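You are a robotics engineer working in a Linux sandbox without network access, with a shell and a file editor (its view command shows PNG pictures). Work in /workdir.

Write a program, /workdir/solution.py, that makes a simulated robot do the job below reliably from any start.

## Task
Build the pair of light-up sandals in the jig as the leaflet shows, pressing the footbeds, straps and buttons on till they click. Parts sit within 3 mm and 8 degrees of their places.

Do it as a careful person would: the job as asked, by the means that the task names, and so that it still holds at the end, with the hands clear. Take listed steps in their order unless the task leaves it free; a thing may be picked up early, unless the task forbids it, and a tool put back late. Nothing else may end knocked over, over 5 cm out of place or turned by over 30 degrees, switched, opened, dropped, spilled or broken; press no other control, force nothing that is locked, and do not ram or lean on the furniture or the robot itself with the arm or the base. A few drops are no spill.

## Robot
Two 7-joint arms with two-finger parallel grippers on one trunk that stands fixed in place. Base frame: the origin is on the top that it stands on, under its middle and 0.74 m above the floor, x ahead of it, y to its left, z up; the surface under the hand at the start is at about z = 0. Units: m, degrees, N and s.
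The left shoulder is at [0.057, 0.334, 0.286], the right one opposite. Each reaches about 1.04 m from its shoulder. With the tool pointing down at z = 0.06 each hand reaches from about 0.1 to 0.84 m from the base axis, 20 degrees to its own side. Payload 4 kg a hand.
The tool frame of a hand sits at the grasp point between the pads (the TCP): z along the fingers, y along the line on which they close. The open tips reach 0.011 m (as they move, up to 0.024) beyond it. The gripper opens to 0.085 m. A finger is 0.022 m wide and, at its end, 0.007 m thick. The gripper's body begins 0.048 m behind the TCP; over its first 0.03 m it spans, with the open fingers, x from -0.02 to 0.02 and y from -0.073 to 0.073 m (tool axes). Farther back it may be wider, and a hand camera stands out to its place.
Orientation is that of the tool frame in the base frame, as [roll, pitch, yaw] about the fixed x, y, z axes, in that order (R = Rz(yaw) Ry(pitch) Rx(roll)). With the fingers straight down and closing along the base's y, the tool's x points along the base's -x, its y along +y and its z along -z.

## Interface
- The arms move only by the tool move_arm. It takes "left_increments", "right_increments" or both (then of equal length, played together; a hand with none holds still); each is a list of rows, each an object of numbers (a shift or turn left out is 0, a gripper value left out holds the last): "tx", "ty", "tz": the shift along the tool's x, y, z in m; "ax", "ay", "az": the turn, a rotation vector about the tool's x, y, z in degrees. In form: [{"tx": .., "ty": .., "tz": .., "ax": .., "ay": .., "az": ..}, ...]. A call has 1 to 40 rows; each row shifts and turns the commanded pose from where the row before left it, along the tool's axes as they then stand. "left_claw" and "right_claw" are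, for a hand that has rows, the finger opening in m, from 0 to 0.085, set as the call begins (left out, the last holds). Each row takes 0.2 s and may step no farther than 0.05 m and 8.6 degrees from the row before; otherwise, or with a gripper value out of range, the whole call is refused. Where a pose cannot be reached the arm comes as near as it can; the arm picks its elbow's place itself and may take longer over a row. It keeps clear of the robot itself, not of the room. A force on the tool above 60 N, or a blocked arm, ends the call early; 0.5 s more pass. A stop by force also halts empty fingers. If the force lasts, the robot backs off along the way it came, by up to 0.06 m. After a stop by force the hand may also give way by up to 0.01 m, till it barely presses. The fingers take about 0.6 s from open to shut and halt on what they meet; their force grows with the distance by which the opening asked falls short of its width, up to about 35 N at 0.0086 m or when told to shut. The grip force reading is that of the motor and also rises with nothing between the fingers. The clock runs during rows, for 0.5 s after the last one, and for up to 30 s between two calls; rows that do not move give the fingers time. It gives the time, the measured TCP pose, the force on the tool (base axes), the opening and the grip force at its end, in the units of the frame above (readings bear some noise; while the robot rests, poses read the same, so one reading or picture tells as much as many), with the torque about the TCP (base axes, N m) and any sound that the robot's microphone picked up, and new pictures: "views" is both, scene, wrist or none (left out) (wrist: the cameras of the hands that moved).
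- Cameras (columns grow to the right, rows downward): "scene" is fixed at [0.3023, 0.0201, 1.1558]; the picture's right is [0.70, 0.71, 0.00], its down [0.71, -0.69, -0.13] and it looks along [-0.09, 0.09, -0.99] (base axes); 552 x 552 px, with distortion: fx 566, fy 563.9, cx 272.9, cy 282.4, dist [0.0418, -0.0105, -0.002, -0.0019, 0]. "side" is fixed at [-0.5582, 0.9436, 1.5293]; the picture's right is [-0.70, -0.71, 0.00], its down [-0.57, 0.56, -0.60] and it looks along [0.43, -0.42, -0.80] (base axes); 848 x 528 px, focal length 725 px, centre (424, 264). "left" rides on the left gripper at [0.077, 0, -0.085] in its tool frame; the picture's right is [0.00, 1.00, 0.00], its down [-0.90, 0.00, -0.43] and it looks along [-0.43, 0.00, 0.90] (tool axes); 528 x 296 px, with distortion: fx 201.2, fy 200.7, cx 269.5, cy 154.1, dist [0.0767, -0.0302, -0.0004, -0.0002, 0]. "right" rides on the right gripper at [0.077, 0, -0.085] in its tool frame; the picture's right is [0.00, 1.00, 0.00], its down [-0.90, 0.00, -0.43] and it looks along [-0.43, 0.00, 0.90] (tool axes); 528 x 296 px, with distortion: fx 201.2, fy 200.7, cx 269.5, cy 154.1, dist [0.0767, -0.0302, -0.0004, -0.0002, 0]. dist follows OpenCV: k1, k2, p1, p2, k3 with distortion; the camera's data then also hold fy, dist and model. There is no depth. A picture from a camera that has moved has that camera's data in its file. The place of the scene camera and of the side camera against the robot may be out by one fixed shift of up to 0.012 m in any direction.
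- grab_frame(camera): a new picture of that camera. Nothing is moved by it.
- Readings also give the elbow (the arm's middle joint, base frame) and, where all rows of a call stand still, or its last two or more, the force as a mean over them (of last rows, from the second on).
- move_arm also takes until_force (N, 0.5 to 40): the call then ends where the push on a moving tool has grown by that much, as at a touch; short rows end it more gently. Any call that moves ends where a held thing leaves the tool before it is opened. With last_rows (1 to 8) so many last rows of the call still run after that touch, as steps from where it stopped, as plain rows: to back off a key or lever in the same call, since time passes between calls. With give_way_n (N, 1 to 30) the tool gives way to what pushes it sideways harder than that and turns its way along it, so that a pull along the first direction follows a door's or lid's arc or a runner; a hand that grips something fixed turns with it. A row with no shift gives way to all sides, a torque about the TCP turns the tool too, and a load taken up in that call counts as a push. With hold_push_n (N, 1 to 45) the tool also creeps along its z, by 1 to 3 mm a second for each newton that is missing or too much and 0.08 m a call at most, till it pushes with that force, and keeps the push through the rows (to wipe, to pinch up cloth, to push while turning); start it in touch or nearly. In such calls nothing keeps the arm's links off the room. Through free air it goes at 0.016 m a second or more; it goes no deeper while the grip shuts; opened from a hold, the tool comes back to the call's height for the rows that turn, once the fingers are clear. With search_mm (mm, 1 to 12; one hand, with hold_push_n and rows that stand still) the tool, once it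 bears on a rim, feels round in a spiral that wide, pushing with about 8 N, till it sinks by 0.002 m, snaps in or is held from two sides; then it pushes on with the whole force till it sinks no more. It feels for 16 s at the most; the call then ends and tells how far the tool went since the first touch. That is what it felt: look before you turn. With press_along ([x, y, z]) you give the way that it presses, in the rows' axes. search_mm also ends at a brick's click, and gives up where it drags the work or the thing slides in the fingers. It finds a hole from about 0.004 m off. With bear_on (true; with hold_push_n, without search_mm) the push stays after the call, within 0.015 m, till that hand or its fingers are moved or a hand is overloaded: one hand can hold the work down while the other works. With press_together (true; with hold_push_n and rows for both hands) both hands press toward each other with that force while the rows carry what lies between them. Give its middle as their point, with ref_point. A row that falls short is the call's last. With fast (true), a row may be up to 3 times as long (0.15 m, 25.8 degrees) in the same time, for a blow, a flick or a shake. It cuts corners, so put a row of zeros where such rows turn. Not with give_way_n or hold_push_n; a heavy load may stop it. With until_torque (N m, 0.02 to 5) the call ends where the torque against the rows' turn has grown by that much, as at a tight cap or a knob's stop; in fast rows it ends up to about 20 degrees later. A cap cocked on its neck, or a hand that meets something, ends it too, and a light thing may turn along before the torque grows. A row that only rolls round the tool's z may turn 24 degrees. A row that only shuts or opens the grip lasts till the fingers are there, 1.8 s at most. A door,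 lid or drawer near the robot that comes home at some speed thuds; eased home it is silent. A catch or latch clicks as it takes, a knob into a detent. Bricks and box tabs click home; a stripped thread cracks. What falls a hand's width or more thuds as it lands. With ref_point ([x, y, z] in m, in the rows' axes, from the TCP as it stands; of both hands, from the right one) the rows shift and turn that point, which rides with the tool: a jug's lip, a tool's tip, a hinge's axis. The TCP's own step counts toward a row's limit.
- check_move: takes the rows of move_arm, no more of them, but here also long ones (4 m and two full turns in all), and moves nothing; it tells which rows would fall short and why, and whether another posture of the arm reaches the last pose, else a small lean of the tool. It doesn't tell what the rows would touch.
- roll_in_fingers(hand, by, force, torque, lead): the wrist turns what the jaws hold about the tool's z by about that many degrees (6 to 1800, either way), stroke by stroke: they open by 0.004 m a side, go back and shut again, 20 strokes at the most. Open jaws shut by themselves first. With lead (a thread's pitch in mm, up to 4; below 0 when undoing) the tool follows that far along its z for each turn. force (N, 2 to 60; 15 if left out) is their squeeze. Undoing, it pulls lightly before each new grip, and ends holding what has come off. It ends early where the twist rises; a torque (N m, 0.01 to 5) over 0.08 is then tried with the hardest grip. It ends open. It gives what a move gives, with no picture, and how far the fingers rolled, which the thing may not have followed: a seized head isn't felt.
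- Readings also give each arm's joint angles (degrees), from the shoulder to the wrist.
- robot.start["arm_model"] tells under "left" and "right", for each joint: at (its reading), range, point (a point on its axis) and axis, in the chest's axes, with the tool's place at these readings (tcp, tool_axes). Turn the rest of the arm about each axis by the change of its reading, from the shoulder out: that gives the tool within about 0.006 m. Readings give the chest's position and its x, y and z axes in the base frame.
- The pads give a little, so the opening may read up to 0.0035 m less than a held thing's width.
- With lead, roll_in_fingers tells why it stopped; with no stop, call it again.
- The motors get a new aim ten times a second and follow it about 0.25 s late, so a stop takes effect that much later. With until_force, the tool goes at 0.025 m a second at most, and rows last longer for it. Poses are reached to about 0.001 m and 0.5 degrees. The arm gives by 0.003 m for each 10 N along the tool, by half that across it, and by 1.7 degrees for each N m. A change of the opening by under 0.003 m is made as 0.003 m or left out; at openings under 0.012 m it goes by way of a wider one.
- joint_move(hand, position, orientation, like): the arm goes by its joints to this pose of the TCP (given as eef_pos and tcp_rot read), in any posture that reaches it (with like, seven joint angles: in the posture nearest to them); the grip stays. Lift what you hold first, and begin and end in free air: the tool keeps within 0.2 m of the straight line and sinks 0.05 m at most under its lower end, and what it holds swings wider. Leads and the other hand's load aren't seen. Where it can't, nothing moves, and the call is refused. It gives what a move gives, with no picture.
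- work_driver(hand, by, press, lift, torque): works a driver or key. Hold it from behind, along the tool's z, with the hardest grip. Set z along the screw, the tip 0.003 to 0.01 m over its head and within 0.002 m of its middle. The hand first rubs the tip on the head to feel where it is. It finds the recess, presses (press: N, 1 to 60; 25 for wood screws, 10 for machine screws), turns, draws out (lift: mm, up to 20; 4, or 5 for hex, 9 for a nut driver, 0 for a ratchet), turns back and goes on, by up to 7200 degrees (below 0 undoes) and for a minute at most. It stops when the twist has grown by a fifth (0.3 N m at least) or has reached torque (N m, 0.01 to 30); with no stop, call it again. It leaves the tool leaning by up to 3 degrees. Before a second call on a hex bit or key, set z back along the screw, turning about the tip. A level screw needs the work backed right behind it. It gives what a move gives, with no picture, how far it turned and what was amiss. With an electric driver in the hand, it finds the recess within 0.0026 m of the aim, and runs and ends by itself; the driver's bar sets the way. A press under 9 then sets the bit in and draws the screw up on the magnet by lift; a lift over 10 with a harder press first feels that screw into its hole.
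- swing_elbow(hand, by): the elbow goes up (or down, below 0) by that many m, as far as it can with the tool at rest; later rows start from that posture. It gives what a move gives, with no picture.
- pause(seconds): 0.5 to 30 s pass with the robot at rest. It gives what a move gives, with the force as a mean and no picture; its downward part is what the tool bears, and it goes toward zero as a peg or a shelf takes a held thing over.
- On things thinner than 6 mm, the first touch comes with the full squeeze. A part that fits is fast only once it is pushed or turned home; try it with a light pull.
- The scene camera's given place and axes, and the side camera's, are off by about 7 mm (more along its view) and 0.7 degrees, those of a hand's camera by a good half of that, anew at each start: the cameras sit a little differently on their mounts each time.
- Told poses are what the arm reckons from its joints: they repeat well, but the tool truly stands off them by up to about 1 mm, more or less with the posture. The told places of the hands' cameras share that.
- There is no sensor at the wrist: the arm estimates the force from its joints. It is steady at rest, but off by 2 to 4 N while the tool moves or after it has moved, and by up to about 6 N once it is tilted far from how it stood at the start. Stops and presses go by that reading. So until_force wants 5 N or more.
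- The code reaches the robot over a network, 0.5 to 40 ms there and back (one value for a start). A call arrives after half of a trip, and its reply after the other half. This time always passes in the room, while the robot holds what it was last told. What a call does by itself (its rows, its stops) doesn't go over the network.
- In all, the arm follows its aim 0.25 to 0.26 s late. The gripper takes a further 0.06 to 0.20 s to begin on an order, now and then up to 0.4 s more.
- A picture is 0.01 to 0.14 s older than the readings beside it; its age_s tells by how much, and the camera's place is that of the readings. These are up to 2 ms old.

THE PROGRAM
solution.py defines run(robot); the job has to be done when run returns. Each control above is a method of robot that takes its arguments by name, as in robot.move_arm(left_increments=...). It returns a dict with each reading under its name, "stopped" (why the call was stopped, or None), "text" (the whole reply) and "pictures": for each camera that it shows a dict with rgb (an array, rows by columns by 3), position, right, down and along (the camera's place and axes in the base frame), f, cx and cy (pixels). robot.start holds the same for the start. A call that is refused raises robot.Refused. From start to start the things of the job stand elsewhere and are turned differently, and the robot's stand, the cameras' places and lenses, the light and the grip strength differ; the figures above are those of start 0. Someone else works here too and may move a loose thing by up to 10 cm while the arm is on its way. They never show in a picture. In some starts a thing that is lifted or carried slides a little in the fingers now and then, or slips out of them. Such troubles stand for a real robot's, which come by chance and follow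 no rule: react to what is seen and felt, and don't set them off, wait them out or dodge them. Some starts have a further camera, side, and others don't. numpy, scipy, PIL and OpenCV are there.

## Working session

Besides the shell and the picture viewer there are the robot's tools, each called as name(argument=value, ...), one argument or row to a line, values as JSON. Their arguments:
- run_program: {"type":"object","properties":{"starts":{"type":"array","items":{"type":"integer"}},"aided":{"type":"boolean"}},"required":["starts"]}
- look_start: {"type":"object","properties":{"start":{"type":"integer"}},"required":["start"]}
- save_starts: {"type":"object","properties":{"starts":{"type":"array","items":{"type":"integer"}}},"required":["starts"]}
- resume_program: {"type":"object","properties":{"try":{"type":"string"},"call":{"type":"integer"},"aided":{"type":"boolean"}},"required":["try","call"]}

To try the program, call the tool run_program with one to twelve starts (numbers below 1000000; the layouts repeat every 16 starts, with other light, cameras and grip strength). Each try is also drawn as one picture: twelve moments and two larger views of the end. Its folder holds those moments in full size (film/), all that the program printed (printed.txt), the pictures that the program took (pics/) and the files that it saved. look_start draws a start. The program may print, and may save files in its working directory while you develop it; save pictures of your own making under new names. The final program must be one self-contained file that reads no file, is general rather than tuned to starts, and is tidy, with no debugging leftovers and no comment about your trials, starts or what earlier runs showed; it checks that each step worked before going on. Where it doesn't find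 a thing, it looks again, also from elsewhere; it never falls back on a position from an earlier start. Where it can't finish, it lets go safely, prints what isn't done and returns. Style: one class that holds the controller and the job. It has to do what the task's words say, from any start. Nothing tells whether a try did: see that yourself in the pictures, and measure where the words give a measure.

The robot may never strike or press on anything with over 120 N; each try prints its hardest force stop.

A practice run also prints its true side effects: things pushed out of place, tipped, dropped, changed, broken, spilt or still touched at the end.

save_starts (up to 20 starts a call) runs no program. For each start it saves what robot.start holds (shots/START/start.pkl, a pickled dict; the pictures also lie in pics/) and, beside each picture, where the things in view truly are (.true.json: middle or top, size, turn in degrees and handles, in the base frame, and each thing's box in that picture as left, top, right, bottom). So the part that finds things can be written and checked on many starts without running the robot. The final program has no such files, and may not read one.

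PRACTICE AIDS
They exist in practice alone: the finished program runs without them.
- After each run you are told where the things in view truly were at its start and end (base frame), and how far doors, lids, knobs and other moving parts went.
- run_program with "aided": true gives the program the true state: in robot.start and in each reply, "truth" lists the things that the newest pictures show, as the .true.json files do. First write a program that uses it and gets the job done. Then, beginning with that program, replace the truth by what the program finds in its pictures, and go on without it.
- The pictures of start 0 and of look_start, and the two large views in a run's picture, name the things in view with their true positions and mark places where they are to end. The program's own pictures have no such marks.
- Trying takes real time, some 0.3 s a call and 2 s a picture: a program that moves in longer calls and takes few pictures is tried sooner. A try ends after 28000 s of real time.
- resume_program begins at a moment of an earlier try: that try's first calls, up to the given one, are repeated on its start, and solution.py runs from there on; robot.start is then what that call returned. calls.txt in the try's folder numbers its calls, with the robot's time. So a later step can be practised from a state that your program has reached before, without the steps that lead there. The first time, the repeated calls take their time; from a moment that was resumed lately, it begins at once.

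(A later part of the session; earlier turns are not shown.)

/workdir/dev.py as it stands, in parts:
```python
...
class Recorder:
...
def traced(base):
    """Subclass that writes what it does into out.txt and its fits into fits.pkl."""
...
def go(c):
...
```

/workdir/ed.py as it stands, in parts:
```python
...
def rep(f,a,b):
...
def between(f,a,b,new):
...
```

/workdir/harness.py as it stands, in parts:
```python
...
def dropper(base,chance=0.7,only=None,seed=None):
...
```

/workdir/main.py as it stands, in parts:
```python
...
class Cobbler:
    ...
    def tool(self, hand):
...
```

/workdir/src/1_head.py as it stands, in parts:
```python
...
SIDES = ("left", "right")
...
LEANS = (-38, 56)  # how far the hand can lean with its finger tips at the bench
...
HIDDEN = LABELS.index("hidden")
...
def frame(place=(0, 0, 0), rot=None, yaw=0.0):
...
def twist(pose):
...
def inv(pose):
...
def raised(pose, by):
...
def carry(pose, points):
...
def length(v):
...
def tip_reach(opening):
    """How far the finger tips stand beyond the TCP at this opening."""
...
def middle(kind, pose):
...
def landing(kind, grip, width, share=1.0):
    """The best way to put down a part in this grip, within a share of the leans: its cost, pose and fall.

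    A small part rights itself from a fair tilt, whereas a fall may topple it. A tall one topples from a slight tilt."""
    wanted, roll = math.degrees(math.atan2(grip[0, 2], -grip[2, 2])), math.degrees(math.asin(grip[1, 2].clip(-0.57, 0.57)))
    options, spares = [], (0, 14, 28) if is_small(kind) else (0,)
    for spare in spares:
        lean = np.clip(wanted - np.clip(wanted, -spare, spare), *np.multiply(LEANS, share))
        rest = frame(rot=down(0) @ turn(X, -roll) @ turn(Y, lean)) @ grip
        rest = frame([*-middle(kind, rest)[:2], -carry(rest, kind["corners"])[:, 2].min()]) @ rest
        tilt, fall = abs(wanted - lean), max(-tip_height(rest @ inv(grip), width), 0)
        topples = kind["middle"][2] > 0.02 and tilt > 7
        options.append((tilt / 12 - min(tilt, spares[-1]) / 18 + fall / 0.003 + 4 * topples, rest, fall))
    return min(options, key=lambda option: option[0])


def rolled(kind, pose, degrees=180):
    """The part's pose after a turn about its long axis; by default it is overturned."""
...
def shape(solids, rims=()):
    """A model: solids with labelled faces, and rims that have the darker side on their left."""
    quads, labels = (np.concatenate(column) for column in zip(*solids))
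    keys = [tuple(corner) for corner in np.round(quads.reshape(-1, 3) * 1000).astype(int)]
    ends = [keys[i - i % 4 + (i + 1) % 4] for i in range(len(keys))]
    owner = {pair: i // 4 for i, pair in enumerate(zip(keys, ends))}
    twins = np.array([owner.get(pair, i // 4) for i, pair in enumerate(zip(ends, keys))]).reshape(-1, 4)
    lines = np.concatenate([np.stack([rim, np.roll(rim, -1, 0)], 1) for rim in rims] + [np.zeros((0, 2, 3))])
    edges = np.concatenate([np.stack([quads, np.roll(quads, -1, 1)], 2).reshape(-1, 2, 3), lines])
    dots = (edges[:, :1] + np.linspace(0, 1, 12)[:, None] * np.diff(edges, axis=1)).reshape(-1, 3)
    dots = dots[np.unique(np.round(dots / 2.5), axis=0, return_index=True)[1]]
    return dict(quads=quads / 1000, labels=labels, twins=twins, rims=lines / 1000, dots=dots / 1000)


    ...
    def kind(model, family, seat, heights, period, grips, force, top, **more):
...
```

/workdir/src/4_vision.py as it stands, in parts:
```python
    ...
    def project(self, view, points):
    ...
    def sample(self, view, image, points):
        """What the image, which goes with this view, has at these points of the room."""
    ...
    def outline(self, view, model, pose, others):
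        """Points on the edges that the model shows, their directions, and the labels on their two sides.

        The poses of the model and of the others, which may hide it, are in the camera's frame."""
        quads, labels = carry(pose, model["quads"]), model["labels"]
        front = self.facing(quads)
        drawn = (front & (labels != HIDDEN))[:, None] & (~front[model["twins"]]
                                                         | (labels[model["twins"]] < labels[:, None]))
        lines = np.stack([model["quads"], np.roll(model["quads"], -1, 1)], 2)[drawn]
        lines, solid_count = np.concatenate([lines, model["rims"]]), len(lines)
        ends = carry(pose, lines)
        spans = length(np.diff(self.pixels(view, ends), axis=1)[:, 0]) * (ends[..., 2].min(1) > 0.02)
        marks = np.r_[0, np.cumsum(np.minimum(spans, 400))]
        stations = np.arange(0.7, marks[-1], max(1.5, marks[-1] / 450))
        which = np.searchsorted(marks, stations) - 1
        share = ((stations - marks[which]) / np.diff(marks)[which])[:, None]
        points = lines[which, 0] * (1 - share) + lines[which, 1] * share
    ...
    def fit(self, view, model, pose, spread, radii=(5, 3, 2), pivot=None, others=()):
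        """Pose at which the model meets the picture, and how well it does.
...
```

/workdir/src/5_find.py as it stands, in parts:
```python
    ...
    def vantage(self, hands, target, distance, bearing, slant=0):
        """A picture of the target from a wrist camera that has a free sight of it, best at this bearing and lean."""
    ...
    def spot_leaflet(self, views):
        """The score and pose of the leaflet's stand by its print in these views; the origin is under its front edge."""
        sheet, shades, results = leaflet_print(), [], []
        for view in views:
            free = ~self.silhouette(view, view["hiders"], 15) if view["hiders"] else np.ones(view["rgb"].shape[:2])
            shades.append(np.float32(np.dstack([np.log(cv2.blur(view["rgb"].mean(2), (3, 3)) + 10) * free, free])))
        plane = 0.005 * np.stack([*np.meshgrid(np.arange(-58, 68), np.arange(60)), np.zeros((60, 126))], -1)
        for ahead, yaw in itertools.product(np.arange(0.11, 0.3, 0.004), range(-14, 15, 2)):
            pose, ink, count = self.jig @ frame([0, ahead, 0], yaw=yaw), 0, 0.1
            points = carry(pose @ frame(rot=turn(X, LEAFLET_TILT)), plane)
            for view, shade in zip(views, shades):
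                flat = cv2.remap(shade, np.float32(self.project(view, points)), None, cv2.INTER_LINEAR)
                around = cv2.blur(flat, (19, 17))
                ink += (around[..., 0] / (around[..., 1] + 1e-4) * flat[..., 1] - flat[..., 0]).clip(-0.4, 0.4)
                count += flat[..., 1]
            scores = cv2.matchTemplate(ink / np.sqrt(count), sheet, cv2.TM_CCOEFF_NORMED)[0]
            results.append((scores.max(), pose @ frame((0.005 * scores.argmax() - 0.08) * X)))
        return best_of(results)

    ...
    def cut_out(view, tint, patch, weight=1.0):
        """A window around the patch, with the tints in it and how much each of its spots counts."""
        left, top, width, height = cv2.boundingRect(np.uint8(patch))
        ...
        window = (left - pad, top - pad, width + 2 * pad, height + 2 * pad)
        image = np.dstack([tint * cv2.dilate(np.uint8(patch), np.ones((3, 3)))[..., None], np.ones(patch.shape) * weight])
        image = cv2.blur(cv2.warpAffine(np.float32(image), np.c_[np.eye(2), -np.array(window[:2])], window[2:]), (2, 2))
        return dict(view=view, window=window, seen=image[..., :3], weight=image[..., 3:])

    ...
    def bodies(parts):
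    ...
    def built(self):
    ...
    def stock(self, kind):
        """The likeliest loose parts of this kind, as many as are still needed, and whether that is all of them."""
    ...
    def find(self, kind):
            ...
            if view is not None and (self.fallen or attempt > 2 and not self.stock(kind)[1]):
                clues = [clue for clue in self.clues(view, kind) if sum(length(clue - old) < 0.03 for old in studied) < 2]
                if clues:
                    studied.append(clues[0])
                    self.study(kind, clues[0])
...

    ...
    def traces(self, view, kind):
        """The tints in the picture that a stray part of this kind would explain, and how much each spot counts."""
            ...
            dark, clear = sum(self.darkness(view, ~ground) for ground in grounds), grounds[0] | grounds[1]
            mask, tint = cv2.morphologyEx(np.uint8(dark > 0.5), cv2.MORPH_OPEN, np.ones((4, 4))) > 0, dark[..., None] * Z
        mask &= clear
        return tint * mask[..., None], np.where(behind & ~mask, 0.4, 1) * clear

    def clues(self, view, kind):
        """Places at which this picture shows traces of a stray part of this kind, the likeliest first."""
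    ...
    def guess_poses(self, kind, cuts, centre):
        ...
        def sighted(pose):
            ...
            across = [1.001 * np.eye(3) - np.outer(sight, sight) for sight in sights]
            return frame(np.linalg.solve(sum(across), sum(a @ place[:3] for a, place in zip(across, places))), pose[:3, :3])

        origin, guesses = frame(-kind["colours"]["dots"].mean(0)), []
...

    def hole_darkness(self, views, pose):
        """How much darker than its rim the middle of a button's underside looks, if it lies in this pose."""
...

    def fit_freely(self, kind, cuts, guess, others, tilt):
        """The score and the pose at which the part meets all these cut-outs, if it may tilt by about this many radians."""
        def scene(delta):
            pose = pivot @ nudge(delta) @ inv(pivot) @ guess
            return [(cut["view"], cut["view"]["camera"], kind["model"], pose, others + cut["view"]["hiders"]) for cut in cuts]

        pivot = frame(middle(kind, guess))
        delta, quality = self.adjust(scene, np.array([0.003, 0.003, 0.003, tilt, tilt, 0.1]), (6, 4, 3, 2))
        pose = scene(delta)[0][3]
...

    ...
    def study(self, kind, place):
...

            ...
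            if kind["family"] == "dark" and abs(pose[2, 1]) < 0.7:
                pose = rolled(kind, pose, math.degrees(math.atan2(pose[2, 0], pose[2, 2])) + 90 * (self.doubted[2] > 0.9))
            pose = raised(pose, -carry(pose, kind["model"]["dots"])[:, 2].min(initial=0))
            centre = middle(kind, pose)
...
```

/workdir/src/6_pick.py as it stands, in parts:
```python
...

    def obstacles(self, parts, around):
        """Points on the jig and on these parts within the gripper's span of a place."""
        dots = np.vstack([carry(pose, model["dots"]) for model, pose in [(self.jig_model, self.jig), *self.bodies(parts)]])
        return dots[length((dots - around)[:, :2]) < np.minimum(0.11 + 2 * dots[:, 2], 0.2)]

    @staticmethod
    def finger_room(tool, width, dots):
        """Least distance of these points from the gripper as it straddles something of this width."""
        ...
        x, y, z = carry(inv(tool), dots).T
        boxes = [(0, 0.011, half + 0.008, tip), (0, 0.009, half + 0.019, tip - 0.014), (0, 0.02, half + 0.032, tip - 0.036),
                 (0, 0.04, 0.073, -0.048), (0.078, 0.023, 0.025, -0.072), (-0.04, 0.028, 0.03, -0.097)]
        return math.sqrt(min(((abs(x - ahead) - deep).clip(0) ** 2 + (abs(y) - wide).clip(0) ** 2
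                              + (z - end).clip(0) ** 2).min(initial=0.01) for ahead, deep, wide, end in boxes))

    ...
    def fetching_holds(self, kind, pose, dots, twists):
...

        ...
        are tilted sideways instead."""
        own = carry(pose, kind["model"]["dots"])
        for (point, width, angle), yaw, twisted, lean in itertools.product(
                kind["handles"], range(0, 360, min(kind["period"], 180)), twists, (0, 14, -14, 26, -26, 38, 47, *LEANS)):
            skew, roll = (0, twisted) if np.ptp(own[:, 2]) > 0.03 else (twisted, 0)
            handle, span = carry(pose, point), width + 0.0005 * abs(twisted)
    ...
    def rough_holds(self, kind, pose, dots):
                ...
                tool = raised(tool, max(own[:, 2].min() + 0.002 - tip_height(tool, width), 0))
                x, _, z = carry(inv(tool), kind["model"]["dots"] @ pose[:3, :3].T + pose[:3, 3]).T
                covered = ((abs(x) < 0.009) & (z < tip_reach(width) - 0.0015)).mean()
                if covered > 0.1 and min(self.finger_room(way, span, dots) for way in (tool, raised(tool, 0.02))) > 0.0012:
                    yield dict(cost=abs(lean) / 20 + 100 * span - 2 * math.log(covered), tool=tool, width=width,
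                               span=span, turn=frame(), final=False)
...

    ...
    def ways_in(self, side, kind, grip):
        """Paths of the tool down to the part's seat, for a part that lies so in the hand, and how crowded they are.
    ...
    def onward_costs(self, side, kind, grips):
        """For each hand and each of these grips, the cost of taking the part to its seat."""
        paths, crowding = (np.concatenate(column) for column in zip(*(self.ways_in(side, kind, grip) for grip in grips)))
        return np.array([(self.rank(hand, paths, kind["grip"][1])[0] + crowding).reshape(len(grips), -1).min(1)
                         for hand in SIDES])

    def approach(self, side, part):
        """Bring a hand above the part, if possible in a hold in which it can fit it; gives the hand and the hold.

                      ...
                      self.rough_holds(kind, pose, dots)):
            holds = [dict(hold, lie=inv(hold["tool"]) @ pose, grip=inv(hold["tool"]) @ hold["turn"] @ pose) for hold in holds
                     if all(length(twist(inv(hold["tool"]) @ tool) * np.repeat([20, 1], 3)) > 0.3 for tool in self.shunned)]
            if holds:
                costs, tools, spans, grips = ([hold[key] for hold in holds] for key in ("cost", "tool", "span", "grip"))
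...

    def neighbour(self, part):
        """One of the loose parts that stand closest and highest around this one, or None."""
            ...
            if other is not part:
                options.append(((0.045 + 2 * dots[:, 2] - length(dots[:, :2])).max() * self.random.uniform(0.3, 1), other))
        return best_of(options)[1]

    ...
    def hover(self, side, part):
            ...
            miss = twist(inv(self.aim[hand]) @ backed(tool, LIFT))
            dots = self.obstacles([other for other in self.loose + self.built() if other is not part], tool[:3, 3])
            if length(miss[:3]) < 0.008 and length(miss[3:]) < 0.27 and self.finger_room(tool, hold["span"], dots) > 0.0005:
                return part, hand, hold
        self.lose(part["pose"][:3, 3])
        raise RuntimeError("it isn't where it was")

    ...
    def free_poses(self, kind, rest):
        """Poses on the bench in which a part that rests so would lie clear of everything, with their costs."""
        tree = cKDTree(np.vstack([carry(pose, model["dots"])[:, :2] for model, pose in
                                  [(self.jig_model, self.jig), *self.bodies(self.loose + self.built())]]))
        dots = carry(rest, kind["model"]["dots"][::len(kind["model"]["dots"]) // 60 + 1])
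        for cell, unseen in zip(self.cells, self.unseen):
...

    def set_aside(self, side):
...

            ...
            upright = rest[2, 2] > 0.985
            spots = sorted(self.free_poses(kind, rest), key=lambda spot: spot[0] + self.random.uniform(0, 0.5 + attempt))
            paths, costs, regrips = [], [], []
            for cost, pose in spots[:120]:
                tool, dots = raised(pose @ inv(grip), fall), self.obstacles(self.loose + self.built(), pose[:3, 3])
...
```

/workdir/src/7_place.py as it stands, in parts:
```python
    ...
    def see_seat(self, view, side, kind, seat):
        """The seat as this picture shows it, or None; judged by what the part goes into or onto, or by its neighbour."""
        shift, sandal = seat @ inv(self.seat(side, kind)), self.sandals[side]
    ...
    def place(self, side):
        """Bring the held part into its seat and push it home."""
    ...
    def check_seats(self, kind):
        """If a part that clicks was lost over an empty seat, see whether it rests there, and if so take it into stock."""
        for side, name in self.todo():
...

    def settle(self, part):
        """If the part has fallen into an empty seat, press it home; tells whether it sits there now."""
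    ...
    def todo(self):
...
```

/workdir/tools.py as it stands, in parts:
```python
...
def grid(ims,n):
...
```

```bash
cd /workdir && cat > tmp/e.py <<'E'
from ed import *
rep('1_head.py','''    wanted, roll = math.degrees(math.atan2(grip[0, 2], -grip[2, 2])), math.degrees(math.asin(grip[1, 2].clip(-0.57, 0.57)))
''','''    wanted = math.degrees(math.atan2(grip[0, 2], -grip[2, 2]))
    roll = math.degrees(math.asin(grip[1, 2].clip(-0.57, 0.57)))
''')
rep('1_head.py','''    A small part rights itself from a fair tilt, whereas a fall may topple it. A tall one topples from a slight tilt."""''',
'''    A small part rights itself from a fair tilt, though a fall may topple it; a tall one topples at a slight tilt."""''')
rep('5_find.py','''        image = np.dstack([tint * cv2.dilate(np.uint8(patch), np.ones((3, 3)))[..., None], np.ones(patch.shape) * weight])
''','''        grown_patch = cv2.dilate(np.uint8(patch), np.ones((3, 3)))
        image = np.dstack([tint * grown_patch[..., None], np.ones(patch.shape) * weight])
''')
rep('5_find.py','''                clues = [clue for clue in self.clues(view, kind) if sum(length(clue - old) < 0.03 for old in studied) < 2]
''','''                clues = [clue for clue in self.clues(view, kind)
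                         if sum(length(clue - old) < 0.03 for old in studied) < 2]
''')
rep('5_find.py','''            mask, tint = cv2.morphologyEx(np.uint8(dark > 0.5), cv2.MORPH_OPEN, np.ones((4, 4))) > 0, dark[..., None] * Z
''','''            mask = cv2.morphologyEx(np.uint8(dark > 0.5), cv2.MORPH_OPEN, np.ones((4, 4))) > 0
            tint = dark[..., None] * Z
''')
rep('5_find.py','''            return frame(np.linalg.solve(sum(across), sum(a @ place[:3] for a, place in zip(across, places))), pose[:3, :3])
''','''            crossing = np.linalg.solve(sum(across), sum(a @ place[:3] for a, place in zip(across, places)))
            return frame(crossing, pose[:3, :3])
''')
between('5_find.py','''        for view in views:
            traces.append((*self.traces''','''    def hole_darkness''','''        for view in views:
            tint, weight = self.traces(view, kind)
            scale = view["focal"][0] / length(place - view["camera"][:3, 3])
            votes += np.sqrt(self.sample(view, cv2.GaussianBlur(length(tint), None, scale * size / 2), grid))
            traces.append((tint, weight, scale))
        centre = grid[votes.argmax()]
        for view, (tint, weight, scale) in zip(views, traces):
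            around = np.stack(np.meshgrid(*map(np.arange, weight.shape[::-1])), -1) - self.project(view, centre)
            patch = (length(tint) > 0) & (length(around) < scale * (1.5 * size + 0.005))
            if length(tint)[patch].sum() > 20:
                cuts.append(self.cut_out(view, tint, patch, weight))
        return centre, cuts

''')
rep('5_find.py','''        """The score and the pose at which the part meets all these cut-outs, if it may tilt by about this many radians."""''',
'''        """The score and the pose at which the part meets all these cut-outs; it may tilt by about so many radians."""''')
rep('5_find.py','''            return [(cut["view"], cut["view"]["camera"], kind["model"], pose, others + cut["view"]["hiders"]) for cut in cuts]

        pivot = frame(middle(kind, guess))
''','''            return [(view, view["camera"], kind["model"], pose, others + view["hiders"]) for view in views]

        pivot, views = frame(middle(kind, guess)), [cut["view"] for cut in cuts]
''')
rep('5_find.py','''                pose = rolled(kind, pose, math.degrees(math.atan2(pose[2, 0], pose[2, 2])) + 90 * (self.doubted[2] > 0.9))
''','''                to_flat = math.degrees(math.atan2(pose[2, 0], pose[2, 2]))
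                pose = rolled(kind, pose, to_flat + 90 * (self.doubted[2] > 0.9))
''')
rep('6_pick.py','''        dots = np.vstack([carry(pose, model["dots"]) for model, pose in [(self.jig_model, self.jig), *self.bodies(parts)]])
        return dots[length((dots - around)[:, :2]) < np.minimum(0.11 + 2 * dots[:, 2], 0.2)]
''','''        dots = self.dots(parts)
        return dots[length((dots - around)[:, :2]) < np.minimum(0.11 + 2 * dots[:, 2], 0.2)]
''')
rep('6_pick.py','''    def obstacles(self, parts, around):
''','''    def dots(self, parts):
        """Points on the jig and on these parts."""
        things = [(self.jig_model, self.jig), *self.bodies(parts)]
        return np.vstack([carry(pose, model["dots"]) for model, pose in things])

    def obstacles(self, parts, around):
''')
rep('6_pick.py','''        tree = cKDTree(np.vstack([carry(pose, model["dots"])[:, :2] for model, pose in
                                  [(self.jig_model, self.jig), *self.bodies(self.loose + self.built())]]))
''','''        tree = cKDTree(self.dots(self.loose + self.built())[:, :2])
''')
rep('6_pick.py','''        boxes = [(0, 0.011, half + 0.008, tip), (0, 0.009, half + 0.019, tip - 0.014), (0, 0.02, half + 0.032, tip - 0.036),
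                 (0, 0.04, 0.073, -0.048), (0.078, 0.023, 0.025, -0.072), (-0.04, 0.028, 0.03, -0.097)]
''','''        boxes = [(0, 0.011, half + 0.008, tip), (0, 0.009, half + 0.019, tip - 0.014),
                 (0, 0.02, half + 0.032, tip - 0.036), (0, 0.04, 0.073, -0.048),
                 (0.078, 0.023, 0.025, -0.072), (-0.04, 0.028, 0.03, -0.097)]
''')
rep('6_pick.py','''        own = carry(pose, kind["model"]["dots"])
        for (point, width, angle), yaw, twisted, lean in itertools.product(
                kind["handles"], range(0, 360, min(kind["period"], 180)), twists, (0, 14, -14, 26, -26, 38, 47, *LEANS)):
''','''        own, yaws = carry(pose, kind["model"]["dots"]), range(0, 360, min(kind["period"], 180))
        for (point, width, angle), yaw, twisted, lean in itertools.product(
                kind["handles"], yaws, twists, (0, 14, -14, 26, -26, 38, 47, *LEANS)):
''')
rep('6_pick.py','''                x, _, z = carry(inv(tool), kind["model"]["dots"] @ pose[:3, :3].T + pose[:3, 3]).T
                covered = ((abs(x) < 0.009) & (z < tip_reach(width) - 0.0015)).mean()
                if covered > 0.1 and min(self.finger_room(way, span, dots) for way in (tool, raised(tool, 0.02))) > 0.0012:
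''','''                x, _, z = carry(inv(tool) @ pose, kind["model"]["dots"]).T
                covered = ((abs(x) < 0.009) & (z < tip_reach(width) - 0.0015)).mean()
                if covered > 0.1 and all(self.finger_room(raised(tool, by), span, dots) > 0.0012 for by in (0, 0.02)):
''')
rep('6_pick.py','''        paths, crowding = (np.concatenate(column) for column in zip(*(self.ways_in(side, kind, grip) for grip in grips)))
''','''        paths, crowding = map(np.concatenate, zip(*(self.ways_in(side, kind, grip) for grip in grips)))
''')
rep('6_pick.py','''            holds = [dict(hold, lie=inv(hold["tool"]) @ pose, grip=inv(hold["tool"]) @ hold["turn"] @ pose) for hold in holds
                     if all(length(twist(inv(hold["tool"]) @ tool) * np.repeat([20, 1], 3)) > 0.3 for tool in self.shunned)]
''','''            holds = [dict(hold, lie=inv(hold["tool"]) @ pose, grip=inv(hold["tool"]) @ hold["turn"] @ pose)
                     for hold in holds if not self.has_failed(hold["tool"])]
''')
rep('6_pick.py','''    def approach(self, side, part):
''','''    def has_failed(self, tool):
        """Whether the fingers have just missed the part from about this pose."""
        return any(length(twist(inv(tool) @ old) * np.repeat([20, 1], 3)) < 0.3 for old in self.shunned)

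    def approach(self, side, part):
''')
rep('6_pick.py','''                options.append(((0.045 + 2 * dots[:, 2] - length(dots[:, :2])).max() * self.random.uniform(0.3, 1), other))
''','''                crowding = (0.045 + 2 * dots[:, 2] - length(dots[:, :2])).max()
                options.append((crowding * self.random.uniform(0.3, 1), other))
''')
rep('6_pick.py','''            dots = self.obstacles([other for other in self.loose + self.built() if other is not part], tool[:3, 3])
            if length(miss[:3]) < 0.008 and length(miss[3:]) < 0.27 and self.finger_room(tool, hold["span"], dots) > 0.0005:
''','''            dots = self.obstacles([other for other in self.loose + self.built() if other is not part], tool[:3, 3])
            room = self.finger_room(tool, hold["span"], dots)
            if length(miss[:3]) < 0.008 and length(miss[3:]) < 0.27 and room > 0.0005:
''')
rep('6_pick.py','''            spots = sorted(self.free_poses(kind, rest), key=lambda spot: spot[0] + self.random.uniform(0, 0.5 + attempt))
''','''            spots = sorted(self.free_poses(kind, rest),
                           key=lambda spot: spot[0] + self.random.uniform(0, 0.5 + attempt))
''')
rep('7_place.py','''        """The seat as this picture shows it, or None; judged by what the part goes into or onto, or by its neighbour."""''',
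'''        """The seat as this picture shows it, or None; judged by what the part goes onto, or by its neighbour."""''')
between('7_place.py','''        """If a part that clicks was lost over an empty seat''','''    def settle''','''        """If a part that clicks was lost over an empty seat and rests there, take it into stock."""
        for side, name in self.todo():
            seat = raised(self.seat(side, kind), 0.002)
            if self.fallen and name == kind["name"] and length((seat[:3, 3] - self.last_place)[:2]) < 0.05:
                view = self.vantage(SIDES, middle(kind, seat), 0.15 + 0.5 * np.ptp(kind["corners"]), 0, 15)
                if view is None:
                    continue
                pose, quality = self.fit(view, kind["model"], seat, (1, 1, 1, 0.5, 0.5, 3),
                                         others=self.bodies(self.built()))
                if quality > 0.5:
                    self.loose.append(dict(kind=kind, pose=pose, worth=2.0))
                    self.fallen = False

''')
rep('1_head.py','''    twins = np.array([owner.get(pair, i // 4) for i, pair in enumerate(zip(ends, keys))]).reshape(-1, 4)
''','''    adjoining = np.array([owner.get(pair, i // 4) for i, pair in enumerate(zip(ends, keys))]).reshape(-1, 4)
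''')
rep('1_head.py','labels=labels, twins=twins,','labels=labels, adjoining=adjoining,')
rep('4_vision.py','''        drawn = (front & (labels != HIDDEN))[:, None] & (~front[model["twins"]]
                                                         | (labels[model["twins"]] < labels[:, None]))
''','''        beside = model["adjoining"]
        drawn = (front & (labels != HIDDEN))[:, None] & (~front[beside] | (labels[beside] < labels[:, None]))
''')
E
./py tmp/e.py && python3 build.py && awk 'length>120{print FILENAME":"FNR":"$0}' src/*.py; python3 tmp/unused.py; cat tmp/sbench.py; ls tmp/redo
```

```text
unused function run
unused function __init__
[(26, 'spot_jig'), (27, 'set_aside'), (28, '__init__'), (35, 'fetching_holds'), (35, 'match'), (36, 'outline'), (36, 'route'), (54, 'part_kinds')]
"""sbench.py dirs... : studies offline against the truth"""
import sys,glob,pickle,re,time,dev,main,numpy as np
from main import *
def load(f,cache={}):
    D=pickle.load(open(f,'rb')); m=re.search(r'(\d+)_start(\d+)',f); run=m[1]+'_'+m[2]
    if run not in cache: cache.clear(); cache[run]=dev.records(dev.rundir(run)+'/log.pkl')
    L=cache[run]; c=dev.offline(run,D['st']); kind=c.kinds[D['kind']]; views=[]
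    for i in D['views']:
        c.reading=[o for _,_,o in L[max(i-5,0):i+1] if isinstance(o,dict) and 'left_eef_pos' in o][-1]
        views.append(c.as_view(L[i][1]['camera'],L[i][2]['pictures'][L[i][1]['camera']]))
    T=[t for i in D['views'] for t in (L[i][2].get('truth') or []) if t['name']==D['kind'] and length((np.array(t['centre'])-D['place'])[:2])<0.09]
    known=[middle(p['kind'],p['pose']) for p in c.built()+c.loose if p['kind'] is kind]
    T=[t for t in T if all(length(np.array(t['centre'])-k)>0.004 for k in known)]
    t=min(T,key=lambda t:length((np.array(t['centre'])-D['place'])[:2]),default=None)
    return c,kind,views,D,t,run
def judge(kind,score,P,t):
    if P is None: return 'none',False
    tilt=math.degrees(math.acos(np.clip(P[2,2],-1,1))); s='%.2f tilt %3.0f'%(score,tilt)
    if t is None: return s+' z%.0f'%(middle(kind,P)[2]*1e3),None
    e=length(middle(kind,P)-t['centre'])*1e3; tt=t['tilt']
    if 'reversible' in kind: tt=min(tt,180-tt)
    return s+' e %.1f'%e,bool(score>0.42 and e<3.5 and abs(tilt-tt)<9)
if __name__=='__main__':
    fs=[f for a in sys.argv[1:] for f in (sorted(glob.glob(a+'/study_*.pkl'),key=lambda f:int(re.findall(r'\d+',f)[-1])) if not a.endswith('.pkl') else [a])]
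    for f in fs:
        c,kind,views,D,t,run=load(f); t0=time.time()
        score,P=c.locate(kind,views,D['place'],D['guesses'])
        a,oa=judge(kind,D['score'],D['pose'],t); b,ob=judge(kind,score,P,t)
        print(run,D['views'][-1],D['kind'],'T',t and t['tilt'],'| old',a,oa,'| new',b,ob,'%.0fs'%(time.time()-t0),flush=True)
025_start47
025_start50
025_start51
025_start52
025_start54
025_start58
025_start61
025_start65
```

```bash
cd /workdir && cat > wrap_drop2.py <<'E'
import sys; sys.path.insert(0,'/workdir')
from main import *
import dev,harness
def run(robot):
    dev.go(harness.dropper(dev.traced(Cobbler),chance=1.0,only='strap|shank')(dev.Recorder(robot)))
E
cp wrap_drop2.py solution.py; df -h /workdir | tail -1
```

```text
/dev/vda        252G   12G   70G  15% /
```

run_program(
  starts=[124,125,126,127,128,130,131,133],
  aided=true,
)

```text
start 124: the program ran to its end; ended at 2149 s after 1173 calls; force stops 0; side effects: none; picture: runs/029_start124/film.png
truly, at the start (base frame, m): left outsole middle [0.302, 0.261, 0.009], turned -93.0 degrees; light module middle [0.545, 0.43, 0.004], turned 11.0 degrees; arch shank middle [0.125, 0.422, 0.004], turned -79.0 degrees; ball cushion middle [0.368, 0.535, 0.004], turned 65.0 degrees; right outsole middle [0.346, -0.089, 0.009], turned -108.0 degrees; light module middle [0.369, -0.487, 0.004], turned 166.0 degrees; arch shank middle [0.268, -0.392, 0.004], turned -52.0 degrees; ball cushion middle [0.442, -0.3, 0.004], turned 6.0 degrees; left footbed middle [0.339, -0.223, 0.005], turned -96.0 degrees; toe strap middle [0.043, 0.434, 0.025], turned -147.0 degrees; flower button middle [0.456, 0.326, 0.005], turned -84.0 degrees; instep strap middle [0.171, 0.357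, 0.03], turned -106.0 degrees; round button middle [0.507, 0.335, 0.005], turned -93.0 degrees; heel strap middle [0.232, 0.585, 0.023], turned -148.0 degrees; right footbed middle [0.308, 0.39, 0.005], turned -54.0 degrees; toe strap middle [0.325, -0.327, 0.025], turned 76.0 degrees
truly, at the end (base frame, m): left outsole middle [0.277, 0.123, 0.019], turned -91.0 degrees; light module middle [0.221, 0.124, 0.019], turned -90.0 degrees; arch shank middle [0.265, 0.124, 0.019], turned 90.0 degrees; ball cushion middle [0.318, 0.123, 0.019], turned 6.0 degrees; right outsole middle [0.275, 0.017, 0.019], turned -90.0 degrees; arch shank middle [0.264, 0.016, 0.019], turned -90.0 degrees; left footbed middle [0.277, 0.123, 0.029], turned -91.0 degrees; toe strap middle [0.316, 0.123, 0.044], turned -91.0 degrees; flower button middle [0.316, 0.123, 0.069], turned 150.0 degrees; instep strap middle [0.272, 0.017, 0.049], turned 90.0 degrees; round button middle [0.274, 0.123, 0.08], turned -154.0 degrees; heel strap middle [0.211, 0.124, 0.042], turned -91.0 degrees; right footbed middle [0.275, 0.017, 0.029], turned -90.0 degrees; toe strap middle [0.314, 0.017, 0.044], turned 90.0 degrees; flower button middle [0.314, 0.017, 0.069], turned 149.0 degrees; instep strap middle [0.274, 0.123, 0.049], turned 89.0 degrees
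ok 209 l arch lift 192s #238 no hand can get at it; #260 no hand can get at it 3
drops 8 failed 0 of 20
refusals 1 real 2580

start 125: the program ran to its end; ended at 3433 s after 1599 calls; force stops 1, the hardest at 60 N; side effects: none; picture: runs/029_start125/film.png
truly, at the start (base frame, m): left outsole middle [0.297, 0.143, 0.009], turned -105.0 degrees; light module middle [0.197, 0.41, 0.004], turned 103.0 degrees; arch shank middle [0.34, 0.45, 0.004], turned -67.0 degrees; ball cushion middle [0.433, 0.26, 0.004], turned 11.0 degrees; right outsole middle [0.23, -0.216, 0.009], turned -91.0 degrees; light module middle [0.1, -0.248, 0.004], turned 171.0 degrees; arch shank middle [0.142, -0.444, 0.004], turned -48.0 degrees; ball cushion middle [0.409, -0.21, 0.004], turned -11.0 degrees; left footbed middle [0.262, -0.339, 0.005], turned -98.0 degrees; toe strap middle [0.075, 0.119, 0.025], turned 30.0 degrees; flower button middle [0.451, 0.108, 0.005], turned -105.0 degrees; instep strap middle [0.252, 0.52, 0.03], turned -77.0 degrees; round button middle [0.028, 0.229, 0.005], turned -51.0 degrees; heel strap middle [0.51, 0.295, 0.023], turned -83.0 degrees; right footbed middle [0.289, 0.308, 0.005], turned -63.0 degrees; toe strap middle [0.462, -0.333, 0.025], turned -26.0 degrees
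truly, at the end (base frame, m): left outsole middle [0.277, 0.023, 0.019], turned -90.0 degrees; light module middle [0.221, 0.024, 0.019], turned 90.0 degrees; arch shank middle [0.266, 0.023, 0.019], turned -90.0 degrees; ball cushion middle [0.318, 0.023, 0.019], turned -17.0 degrees; right outsole middle [0.277, -0.084, 0.019], turned -90.0 degrees; light module middle [0.221, -0.084, 0.019], turned 91.0 degrees; ball cushion middle [0.318, -0.083, 0.019], turned -11.0 degrees; left footbed middle [0.277, 0.023, 0.029], turned -90.0 degrees; toe strap middle [0.316, 0.023, 0.044], turned 90.0 degrees; flower button middle [0.316, 0.023, 0.069], turned -90.0 degrees; instep strap middle [0.274, 0.023, 0.049], turned -90.0 degrees; round button middle [0.274, 0.023, 0.08], turned -112.0 degrees; heel strap middle [0.211, 0.023, 0.042], turned -91.0 degrees; right footbed middle [0.277, -0.084, 0.029], turned -90.0 degrees; toe strap middle [0.316, -0.083, 0.044], turned 90.0 degrees; flower button middle [0.316, -0.083, 0.069], turned -31.0 degrees
ok 201 l arch way 401s #241 it isn't where it was; #251 the fingers didn't get hold ; #308 the fingers didn't get hold  4
ok 707 r toe way 1037s #904 it slipped out of the finger; #968 it slipped out of the finger 3
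FAIL 1321 r heel way 367s #1364 it slipped out of the finger; #1377 no hand can get at it; #1390 no hand can get at it 8
drops 8 failed 1 of 20
refusals 1 real 3719

start 126: the program ran to its end; ended at 2080 s after 1151 calls; force stops 0; side effects: none; picture: runs/029_start126/film.png
truly, at the start (base frame, m): left outsole middle [0.244, 0.216, 0.009], turned -92.0 degrees; light module middle [0.266, 0.525, 0.004], turned 144.0 degrees; arch shank middle [0.279, 0.475, 0.004], turned -107.0 degrees; ball cushion middle [0.159, 0.343, 0.004], turned 155.0 degrees; right outsole middle [0.266, -0.173, 0.009], turned -89.0 degrees; light module middle [0.13, -0.441, 0.004], turned -34.0 degrees; arch shank middle [0.221, -0.435, 0.004], turned -57.0 degrees; ball cushion middle [0.437, -0.259, 0.004], turned 26.0 degrees; left footbed middle [0.231, -0.309, 0.005], turned -68.0 degrees; toe strap middle [0.097, 0.406, 0.025], turned 169.0 degrees; flower button middle [0.395, 0.252, 0.005], turned -163.0 degrees; instep strap middle [0.088, 0.168, 0.03], turned 145.0 degrees; round button middle [0.43, 0.306, 0.005], turned -59.0 degrees; heel strap middle [0.498, 0.557, 0.023], turned -173.0 degrees; right footbed middle [0.283, 0.324, 0.005], turned -76.0 degrees; toe strap middle [0.233, -0.511, 0.025], turned 66.0 degrees
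truly, at the end (base frame, m): left outsole middle [0.275, 0.073, 0.019], turned -90.0 degrees; light module middle [0.22, 0.073, 0.019], turned 90.0 degrees; arch shank middle [0.265, 0.073, 0.019], turned 90.0 degrees; ball cushion middle [0.317, 0.072, 0.019], turned 140.0 degrees; right outsole middle [0.275, -0.033, 0.019], turned -90.0 degrees; light module middle [0.22, -0.033, 0.019], turned 91.0 degrees; arch shank middle [0.265, -0.033, 0.019], turned 89.0 degrees; left footbed middle [0.275, 0.073, 0.029], turned -90.0 degrees; toe strap middle [0.314, 0.073, 0.044], turned -90.0 degrees; flower button middle [0.314, 0.073, 0.069], turned -151.0 degrees; instep strap middle [0.272, 0.073, 0.049], turned 89.0 degrees; round button middle [0.272, 0.073, 0.08], turned -91.0 degrees; heel strap middle [0.21, 0.073, 0.042], turned -90.0 degrees; right footbed middle [0.275, -0.033, 0.029], turned -90.0 degrees; toe strap middle [0.314, -0.033, 0.044], turned 90.0 degrees; flower button middle [0.314, -0.033, 0.069], turned -151.0 degrees
drops 8 failed 0 of 20
refusals 1 real 2571

start 127: the program ran to its end; ended at 2897 s after 1412 calls; force stops 0; side effects: none; picture: runs/029_start127/film.png
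truly, at the start (base frame, m): left outsole middle [0.311, 0.357, 0.009], turned -99.0 degrees; light module middle [0.253, 0.565, 0.004], turned -75.0 degrees; arch shank middle [0.215, 0.623, 0.004], turned -106.0 degrees; ball cushion middle [0.451, 0.452, 0.004], turned 156.0 degrees; right outsole middle [0.161, 0.006, 0.009], turned -112.0 degrees; light module middle [0.206, -0.242, 0.004], turned -169.0 degrees; arch shank middle [0.117, -0.194, 0.004], turned -79.0 degrees; ball cushion middle [0.417, -0.007, 0.004], turned -145.0 degrees; left footbed middle [0.25, -0.119, 0.005], turned -97.0 degrees; toe strap middle [0.161, 0.699, 0.025], turned -41.0 degrees; flower button middle [0.17, 0.456, 0.005], turned -78.0 degrees; instep strap middle [0.417, 0.601, 0.03], turned 50.0 degrees; round button middle [0.317, 0.696, 0.005], turned -129.0 degrees; heel strap middle [0.074, 0.521, 0.023], turned -171.0 degrees; right footbed middle [0.302, 0.486, 0.005], turned -106.0 degrees; toe strap middle [0.028, -0.211, 0.025], turned 84.0 degrees
truly, at the end (base frame, m): left outsole middle [0.277, 0.223, 0.019], turned -90.0 degrees; light module middle [0.221, 0.223, 0.019], turned 89.0 degrees; arch shank middle [0.266, 0.223, 0.019], turned 89.0 degrees; ball cushion middle [0.318, 0.224, 0.019], turned 124.0 degrees; right outsole middle [0.276, 0.117, 0.019], turned -91.0 degrees; light module middle [0.22, 0.118, 0.019], turned -91.0 degrees; arch shank middle [0.266, 0.117, 0.019], turned 89.0 degrees; ball cushion middle [0.318, 0.116, 0.019], turned -145.0 degrees; left footbed middle [0.277, 0.223, 0.029], turned -90.0 degrees; toe strap middle [0.316, 0.223, 0.044], turned -90.0 degrees; flower button middle [0.316, 0.223, 0.069], turned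 -30.0 degrees; instep strap middle [0.274, 0.223, 0.049], turned 90.0 degrees; round button middle [0.274, 0.223, 0.08], turned 141.0 degrees; heel strap middle [0.211, 0.223, 0.042], turned -90.0 degrees; right footbed middle [0.276, 0.117, 0.03], turned -90.0 degrees; toe strap middle [0.315, 0.116, 0.044], turned -90.0 degrees
drops 8 failed 0 of 20
refusals 3 real 3303

start 128: the program ran to its end; ended at 3342 s after 1742 calls; force stops 0; side effects: as instep r on the floor; picture: runs/029_start128/film.png
truly, at the start (base frame, m): left outsole middle [0.219, 0.353, 0.009], turned -96.0 degrees; light module middle [0.244, 0.709, 0.004], turned -136.0 degrees; arch shank middle [0.336, 0.633, 0.004], turned -110.0 degrees; ball cushion middle [0.079, 0.432, 0.004], turned -171.0 degrees; right outsole middle [0.334, 0.018, 0.009], turned -98.0 degrees; light module middle [0.378, -0.252, 0.004], turned -174.0 degrees; arch shank middle [0.331, -0.254, 0.004], turned -91.0 degrees; ball cushion middle [0.098, -0.084, 0.004], turned 46.0 degrees; left footbed middle [0.271, -0.118, 0.005], turned -94.0 degrees; toe strap middle [0.116, 0.641, 0.025], turned -154.0 degrees; flower button middle [0.387, 0.501, 0.005], turned -124.0 degrees; instep strap middle [0.418, 0.196, 0.03], turned -137.0 degrees; round button middle [0.449, 0.099, 0.005], turned -141.0 degrees; heel strap middle [0.432, 0.434, 0.023], turned -68.0 degrees; right footbed middle [0.268, 0.486, 0.005], turned -61.0 degrees; toe strap middle [0.509, -0.094, 0.025], turned 177.0 degrees
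truly, at the end (base frame, m): left outsole middle [0.277, 0.223, 0.019], turned -91.0 degrees; light module middle [0.22, 0.224, 0.019], turned 90.0 degrees; arch shank middle [0.265, 0.223, 0.019], turned 89.0 degrees; ball cushion middle [0.318, 0.222, 0.019], turned 53.0 degrees; right outsole middle [0.277, 0.117, 0.019], turned -90.0 degrees; light module middle [0.221, 0.117, 0.019], turned -90.0 degrees; arch shank middle [0.266, 0.117, 0.019], turned 90.0 degrees; ball cushion middle [0.318, 0.116, 0.019], turned 74.0 degrees; left footbed middle [0.277, 0.223, 0.029], turned -91.0 degrees; toe strap middle [0.316, 0.223, 0.044], turned 90.0 degrees; flower button middle [0.316, 0.117, 0.069], turned 149.0 degrees; instep strap middle [0.274, 0.223, 0.049], turned -90.0 degrees; round button middle [0.274, 0.223, 0.08], turned -111.0 degrees; heel strap middle [0.211, 0.224, 0.042], turned -91.0 degrees; right footbed middle [0.277, 0.117, 0.029], turned -90.0 degrees; toe strap middle [0.316, 0.117, 0.044], turned -90.0 degrees
FAIL 911 r instep way 407s  1
ok 1044 l heel way 439s #1158 it doesn't sit in its seat; #1238 it doesn't sit in its seat 3
FAIL 1423 r round None 298s #1441 its seat isn't where it shou; #1466 its seat isn't where it shou; #1491 its seat isn't where it shou 8
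drops 8 failed 2 of 20
refusals 0 real 3701

start 130: the program ran to its end; ended at 2363 s after 1242 calls; force stops 0; side effects: none; picture: runs/029_start130/film.png
truly, at the start (base frame, m): left outsole middle [0.221, 0.24, 0.009], turned -84.0 degrees; light module middle [0.016, 0.403, 0.004], turned -157.0 degrees; arch shank middle [0.263, 0.512, 0.004], turned -122.0 degrees; ball cushion middle [0.062, 0.566, 0.004], turned 129.0 degrees; right outsole middle [0.158, -0.094, 0.009], turned -116.0 degrees; light module middle [-0.004, -0.133, 0.004], turned -159.0 degrees; arch shank middle [0.189, -0.346, 0.004], turned -57.0 degrees; ball cushion middle [-0.006, -0.215, 0.004], turned 157.0 degrees; left footbed middle [0.208, -0.242, 0.005], turned -94.0 degrees; toe strap middle [0.396, 0.301, 0.025], turned 108.0 degrees; flower button middle [0.362, 0.193, 0.005], turned -51.0 degrees; instep strap middle [0.248, 0.582, 0.03], turned 123.0 degrees; round button middle [0.261, 0.454, 0.005], turned -20.0 degrees; heel strap middle [0.366, 0.507, 0.023], turned -32.0 degrees; right footbed middle [0.216, 0.389, 0.005], turned -98.0 degrees; toe strap middle [0.35, -0.255, 0.025], turned -6.0 degrees
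truly, at the end (base frame, m): left outsole middle [0.276, 0.124, 0.019], turned -90.0 degrees; light module middle [0.221, 0.124, 0.019], turned -90.0 degrees; arch shank middle [0.266, 0.123, 0.019], turned 90.0 degrees; ball cushion middle [0.318, 0.123, 0.019], turned -40.0 degrees; right outsole middle [0.275, 0.017, 0.019], turned -90.0 degrees; arch shank middle [0.264, 0.017, 0.019], turned -90.0 degrees; ball cushion middle [0.316, 0.016, 0.019], turned -143.0 degrees; left footbed middle [0.276, 0.124, 0.029], turned -90.0 degrees; toe strap middle [0.315, 0.124, 0.044], turned 91.0 degrees; flower button middle [0.315, 0.124, 0.069], turned -89.0 degrees; instep strap middle [0.273, 0.124, 0.049], turned 90.0 degrees; round button middle [0.273, 0.124, 0.08], turned -66.0 degrees; heel strap middle [0.211, 0.123, 0.042], turned -90.0 degrees; right footbed middle [0.275, 0.017, 0.029], turned -90.0 degrees; toe strap middle [0.314, 0.017, 0.044], turned 90.0 degrees; flower button middle [0.314, 0.017, 0.069], turned -31.0 degrees
ok 209 l arch lift 123s #211 no hand can get at it; #212 no hand can get at it; #228 it slipped out of the finger 4
drops 8 failed 0 of 20
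refusals 1 real 2807

start 131: the program ran to its end; ended at 3820 s after 2052 calls; force stops 0; side effects: none; picture: runs/029_start131/film.png
truly, at the start (base frame, m): left outsole middle [0.22, 0.098, 0.009], turned -91.0 degrees; light module middle [0.343, 0.029, 0.004], turned -167.0 degrees; arch shank middle [0.079, 0.256, 0.004], turned -124.0 degrees; ball cushion middle [0.457, 0.208, 0.004], turned -83.0 degrees; right outsole middle [0.274, -0.233, 0.009], turned -87.0 degrees; light module middle [-0.029, -0.453, 0.004], turned -149.0 degrees; ball cushion middle [0.084, -0.454, 0.004], turned -155.0 degrees; left footbed middle [0.25, -0.356, 0.005], turned -65.0 degrees; toe strap middle [0.152, 0.465, 0.025], turned -31.0 degrees; flower button middle [0.428, 0.327, 0.005], turned -178.0 degrees; instep strap middle [-0.055, 0.159, 0.03], turned 126.0 degrees; round button middle [0.235, 0.3, 0.005], turned -81.0 degrees; heel strap middle [-0.067, 0.339, 0.023], turned -169.0 degrees; right footbed middle [0.26, 0.23, 0.005], turned -102.0 degrees; toe strap middle [0.155, -0.622, 0.025], turned 86.0 degrees; flower button middle [0.378, -0.39, 0.005], turned 150.0 degrees
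truly, at the end (base frame, m): left outsole middle [0.225, -0.027, 0.019], turned -91.0 degrees; light module middle [0.17, -0.027, 0.019], turned 90.0 degrees; arch shank middle [0.214, -0.027, 0.021], turned -89.0 degrees; ball cushion middle [0.267, -0.028, 0.019], turned -143.0 degrees; right outsole middle [0.226, -0.133, 0.019], turned -90.0 degrees; light module middle [0.171, -0.133, 0.019], turned 90.0 degrees; ball cushion middle [0.268, -0.133, 0.019], turned 56.0 degrees; left footbed middle [0.226, -0.027, 0.033], turned -91.0 degrees; toe strap middle [0.264, -0.027, 0.044], turned 90.0 degrees; flower button middle [0.264, -0.027, 0.069], turned 149.0 degrees; instep strap middle [0.222, -0.027, 0.049], turned -90.0 degrees; round button middle [0.222, -0.027, 0.08], turned -111.0 degrees; heel strap middle [0.16, -0.026, 0.042], turned -91.0 degrees; right footbed middle [0.226, -0.134, 0.029], turned -90.0 degrees; toe strap middle [0.265, -0.133, 0.044], turned -90.0 degrees; flower button middle [0.265, -0.133, 0.069], turned -147.0 degrees
FAIL 281 l arch over 458s #342 no hand can get at it; #365 no hand can get at it; #388 no hand can get at it 8
FAIL 603 l footbed None 936s #650 it doesn't sit in its seat; #728 it doesn't sit in its seat; #805 it doesn't sit in its seat 8
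drops 8 failed 2 of 20
refusals 0 real 4247

start 133: the program ran to its end; ended at 2787 s after 1402 calls; force stops 0; side effects: none; picture: runs/029_start133/film.png
truly, at the start (base frame, m): left outsole middle [0.274, 0.087, 0.009], turned -91.0 degrees; light module middle [0.163, 0.368, 0.004], turned -150.0 degrees; arch shank middle [0.284, 0.366, 0.004], turned -107.0 degrees; ball cushion middle [0.346, 0.323, 0.004], turned -56.0 degrees; right outsole middle [0.274, -0.257, 0.009], turned -86.0 degrees; light module middle [0.323, -0.54, 0.004], turned 86.0 degrees; arch shank middle [0.176, -0.544, 0.004], turned -102.0 degrees; ball cushion middle [0.468, -0.373, 0.004], turned 174.0 degrees; left footbed middle [0.294, -0.36, 0.005], turned -91.0 degrees; toe strap middle [0.401, 0.055, 0.025], turned 68.0 degrees; flower button middle [0.293, 0.287, 0.005], turned -30.0 degrees; instep strap middle [0.082, 0.057, 0.03], turned 36.0 degrees; round button middle [0.115, -0.003, 0.005], turned -167.0 degrees; heel strap middle [0.153, 0.244, 0.023], turned 52.0 degrees; right footbed middle [0.29, 0.19, 0.005], turned -83.0 degrees; toe strap middle [0.217, -0.438, 0.025], turned -159.0 degrees
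truly, at the end (base frame, m): left outsole middle [0.276, -0.027, 0.019], turned -90.0 degrees; light module middle [0.22, -0.027, 0.019], turned -89.0 degrees; arch shank middle [0.265, -0.027, 0.019], turned -91.0 degrees; ball cushion middle [0.316, -0.027, 0.019], turned -116.0 degrees; right outsole middle [0.275, -0.133, 0.019], turned -90.0 degrees; light module middle [0.22, -0.133, 0.019], turned 92.0 degrees; arch shank middle [0.264, -0.133, 0.019], turned 92.0 degrees; ball cushion middle [0.317, -0.133, 0.019], turned -156.0 degrees; left footbed middle [0.276, -0.027, 0.029], turned -90.0 degrees; toe strap middle [0.315, -0.027, 0.044], turned 91.0 degrees; flower button middle [0.315, -0.027, 0.069], turned -29.0 degrees; instep strap middle [0.273, -0.027, 0.049], turned 90.0 degrees; round button middle [0.273, -0.027, 0.08], turned 147.0 degrees; heel strap middle [0.21, -0.027, 0.042], turned -89.0 degrees; right footbed middle [0.275, -0.133, 0.029], turned -90.0 degrees; toe strap middle [0.314, -0.133, 0.044], turned -90.0 degrees
drops 8 failed 0 of 20
refusals 2 real 3217
```

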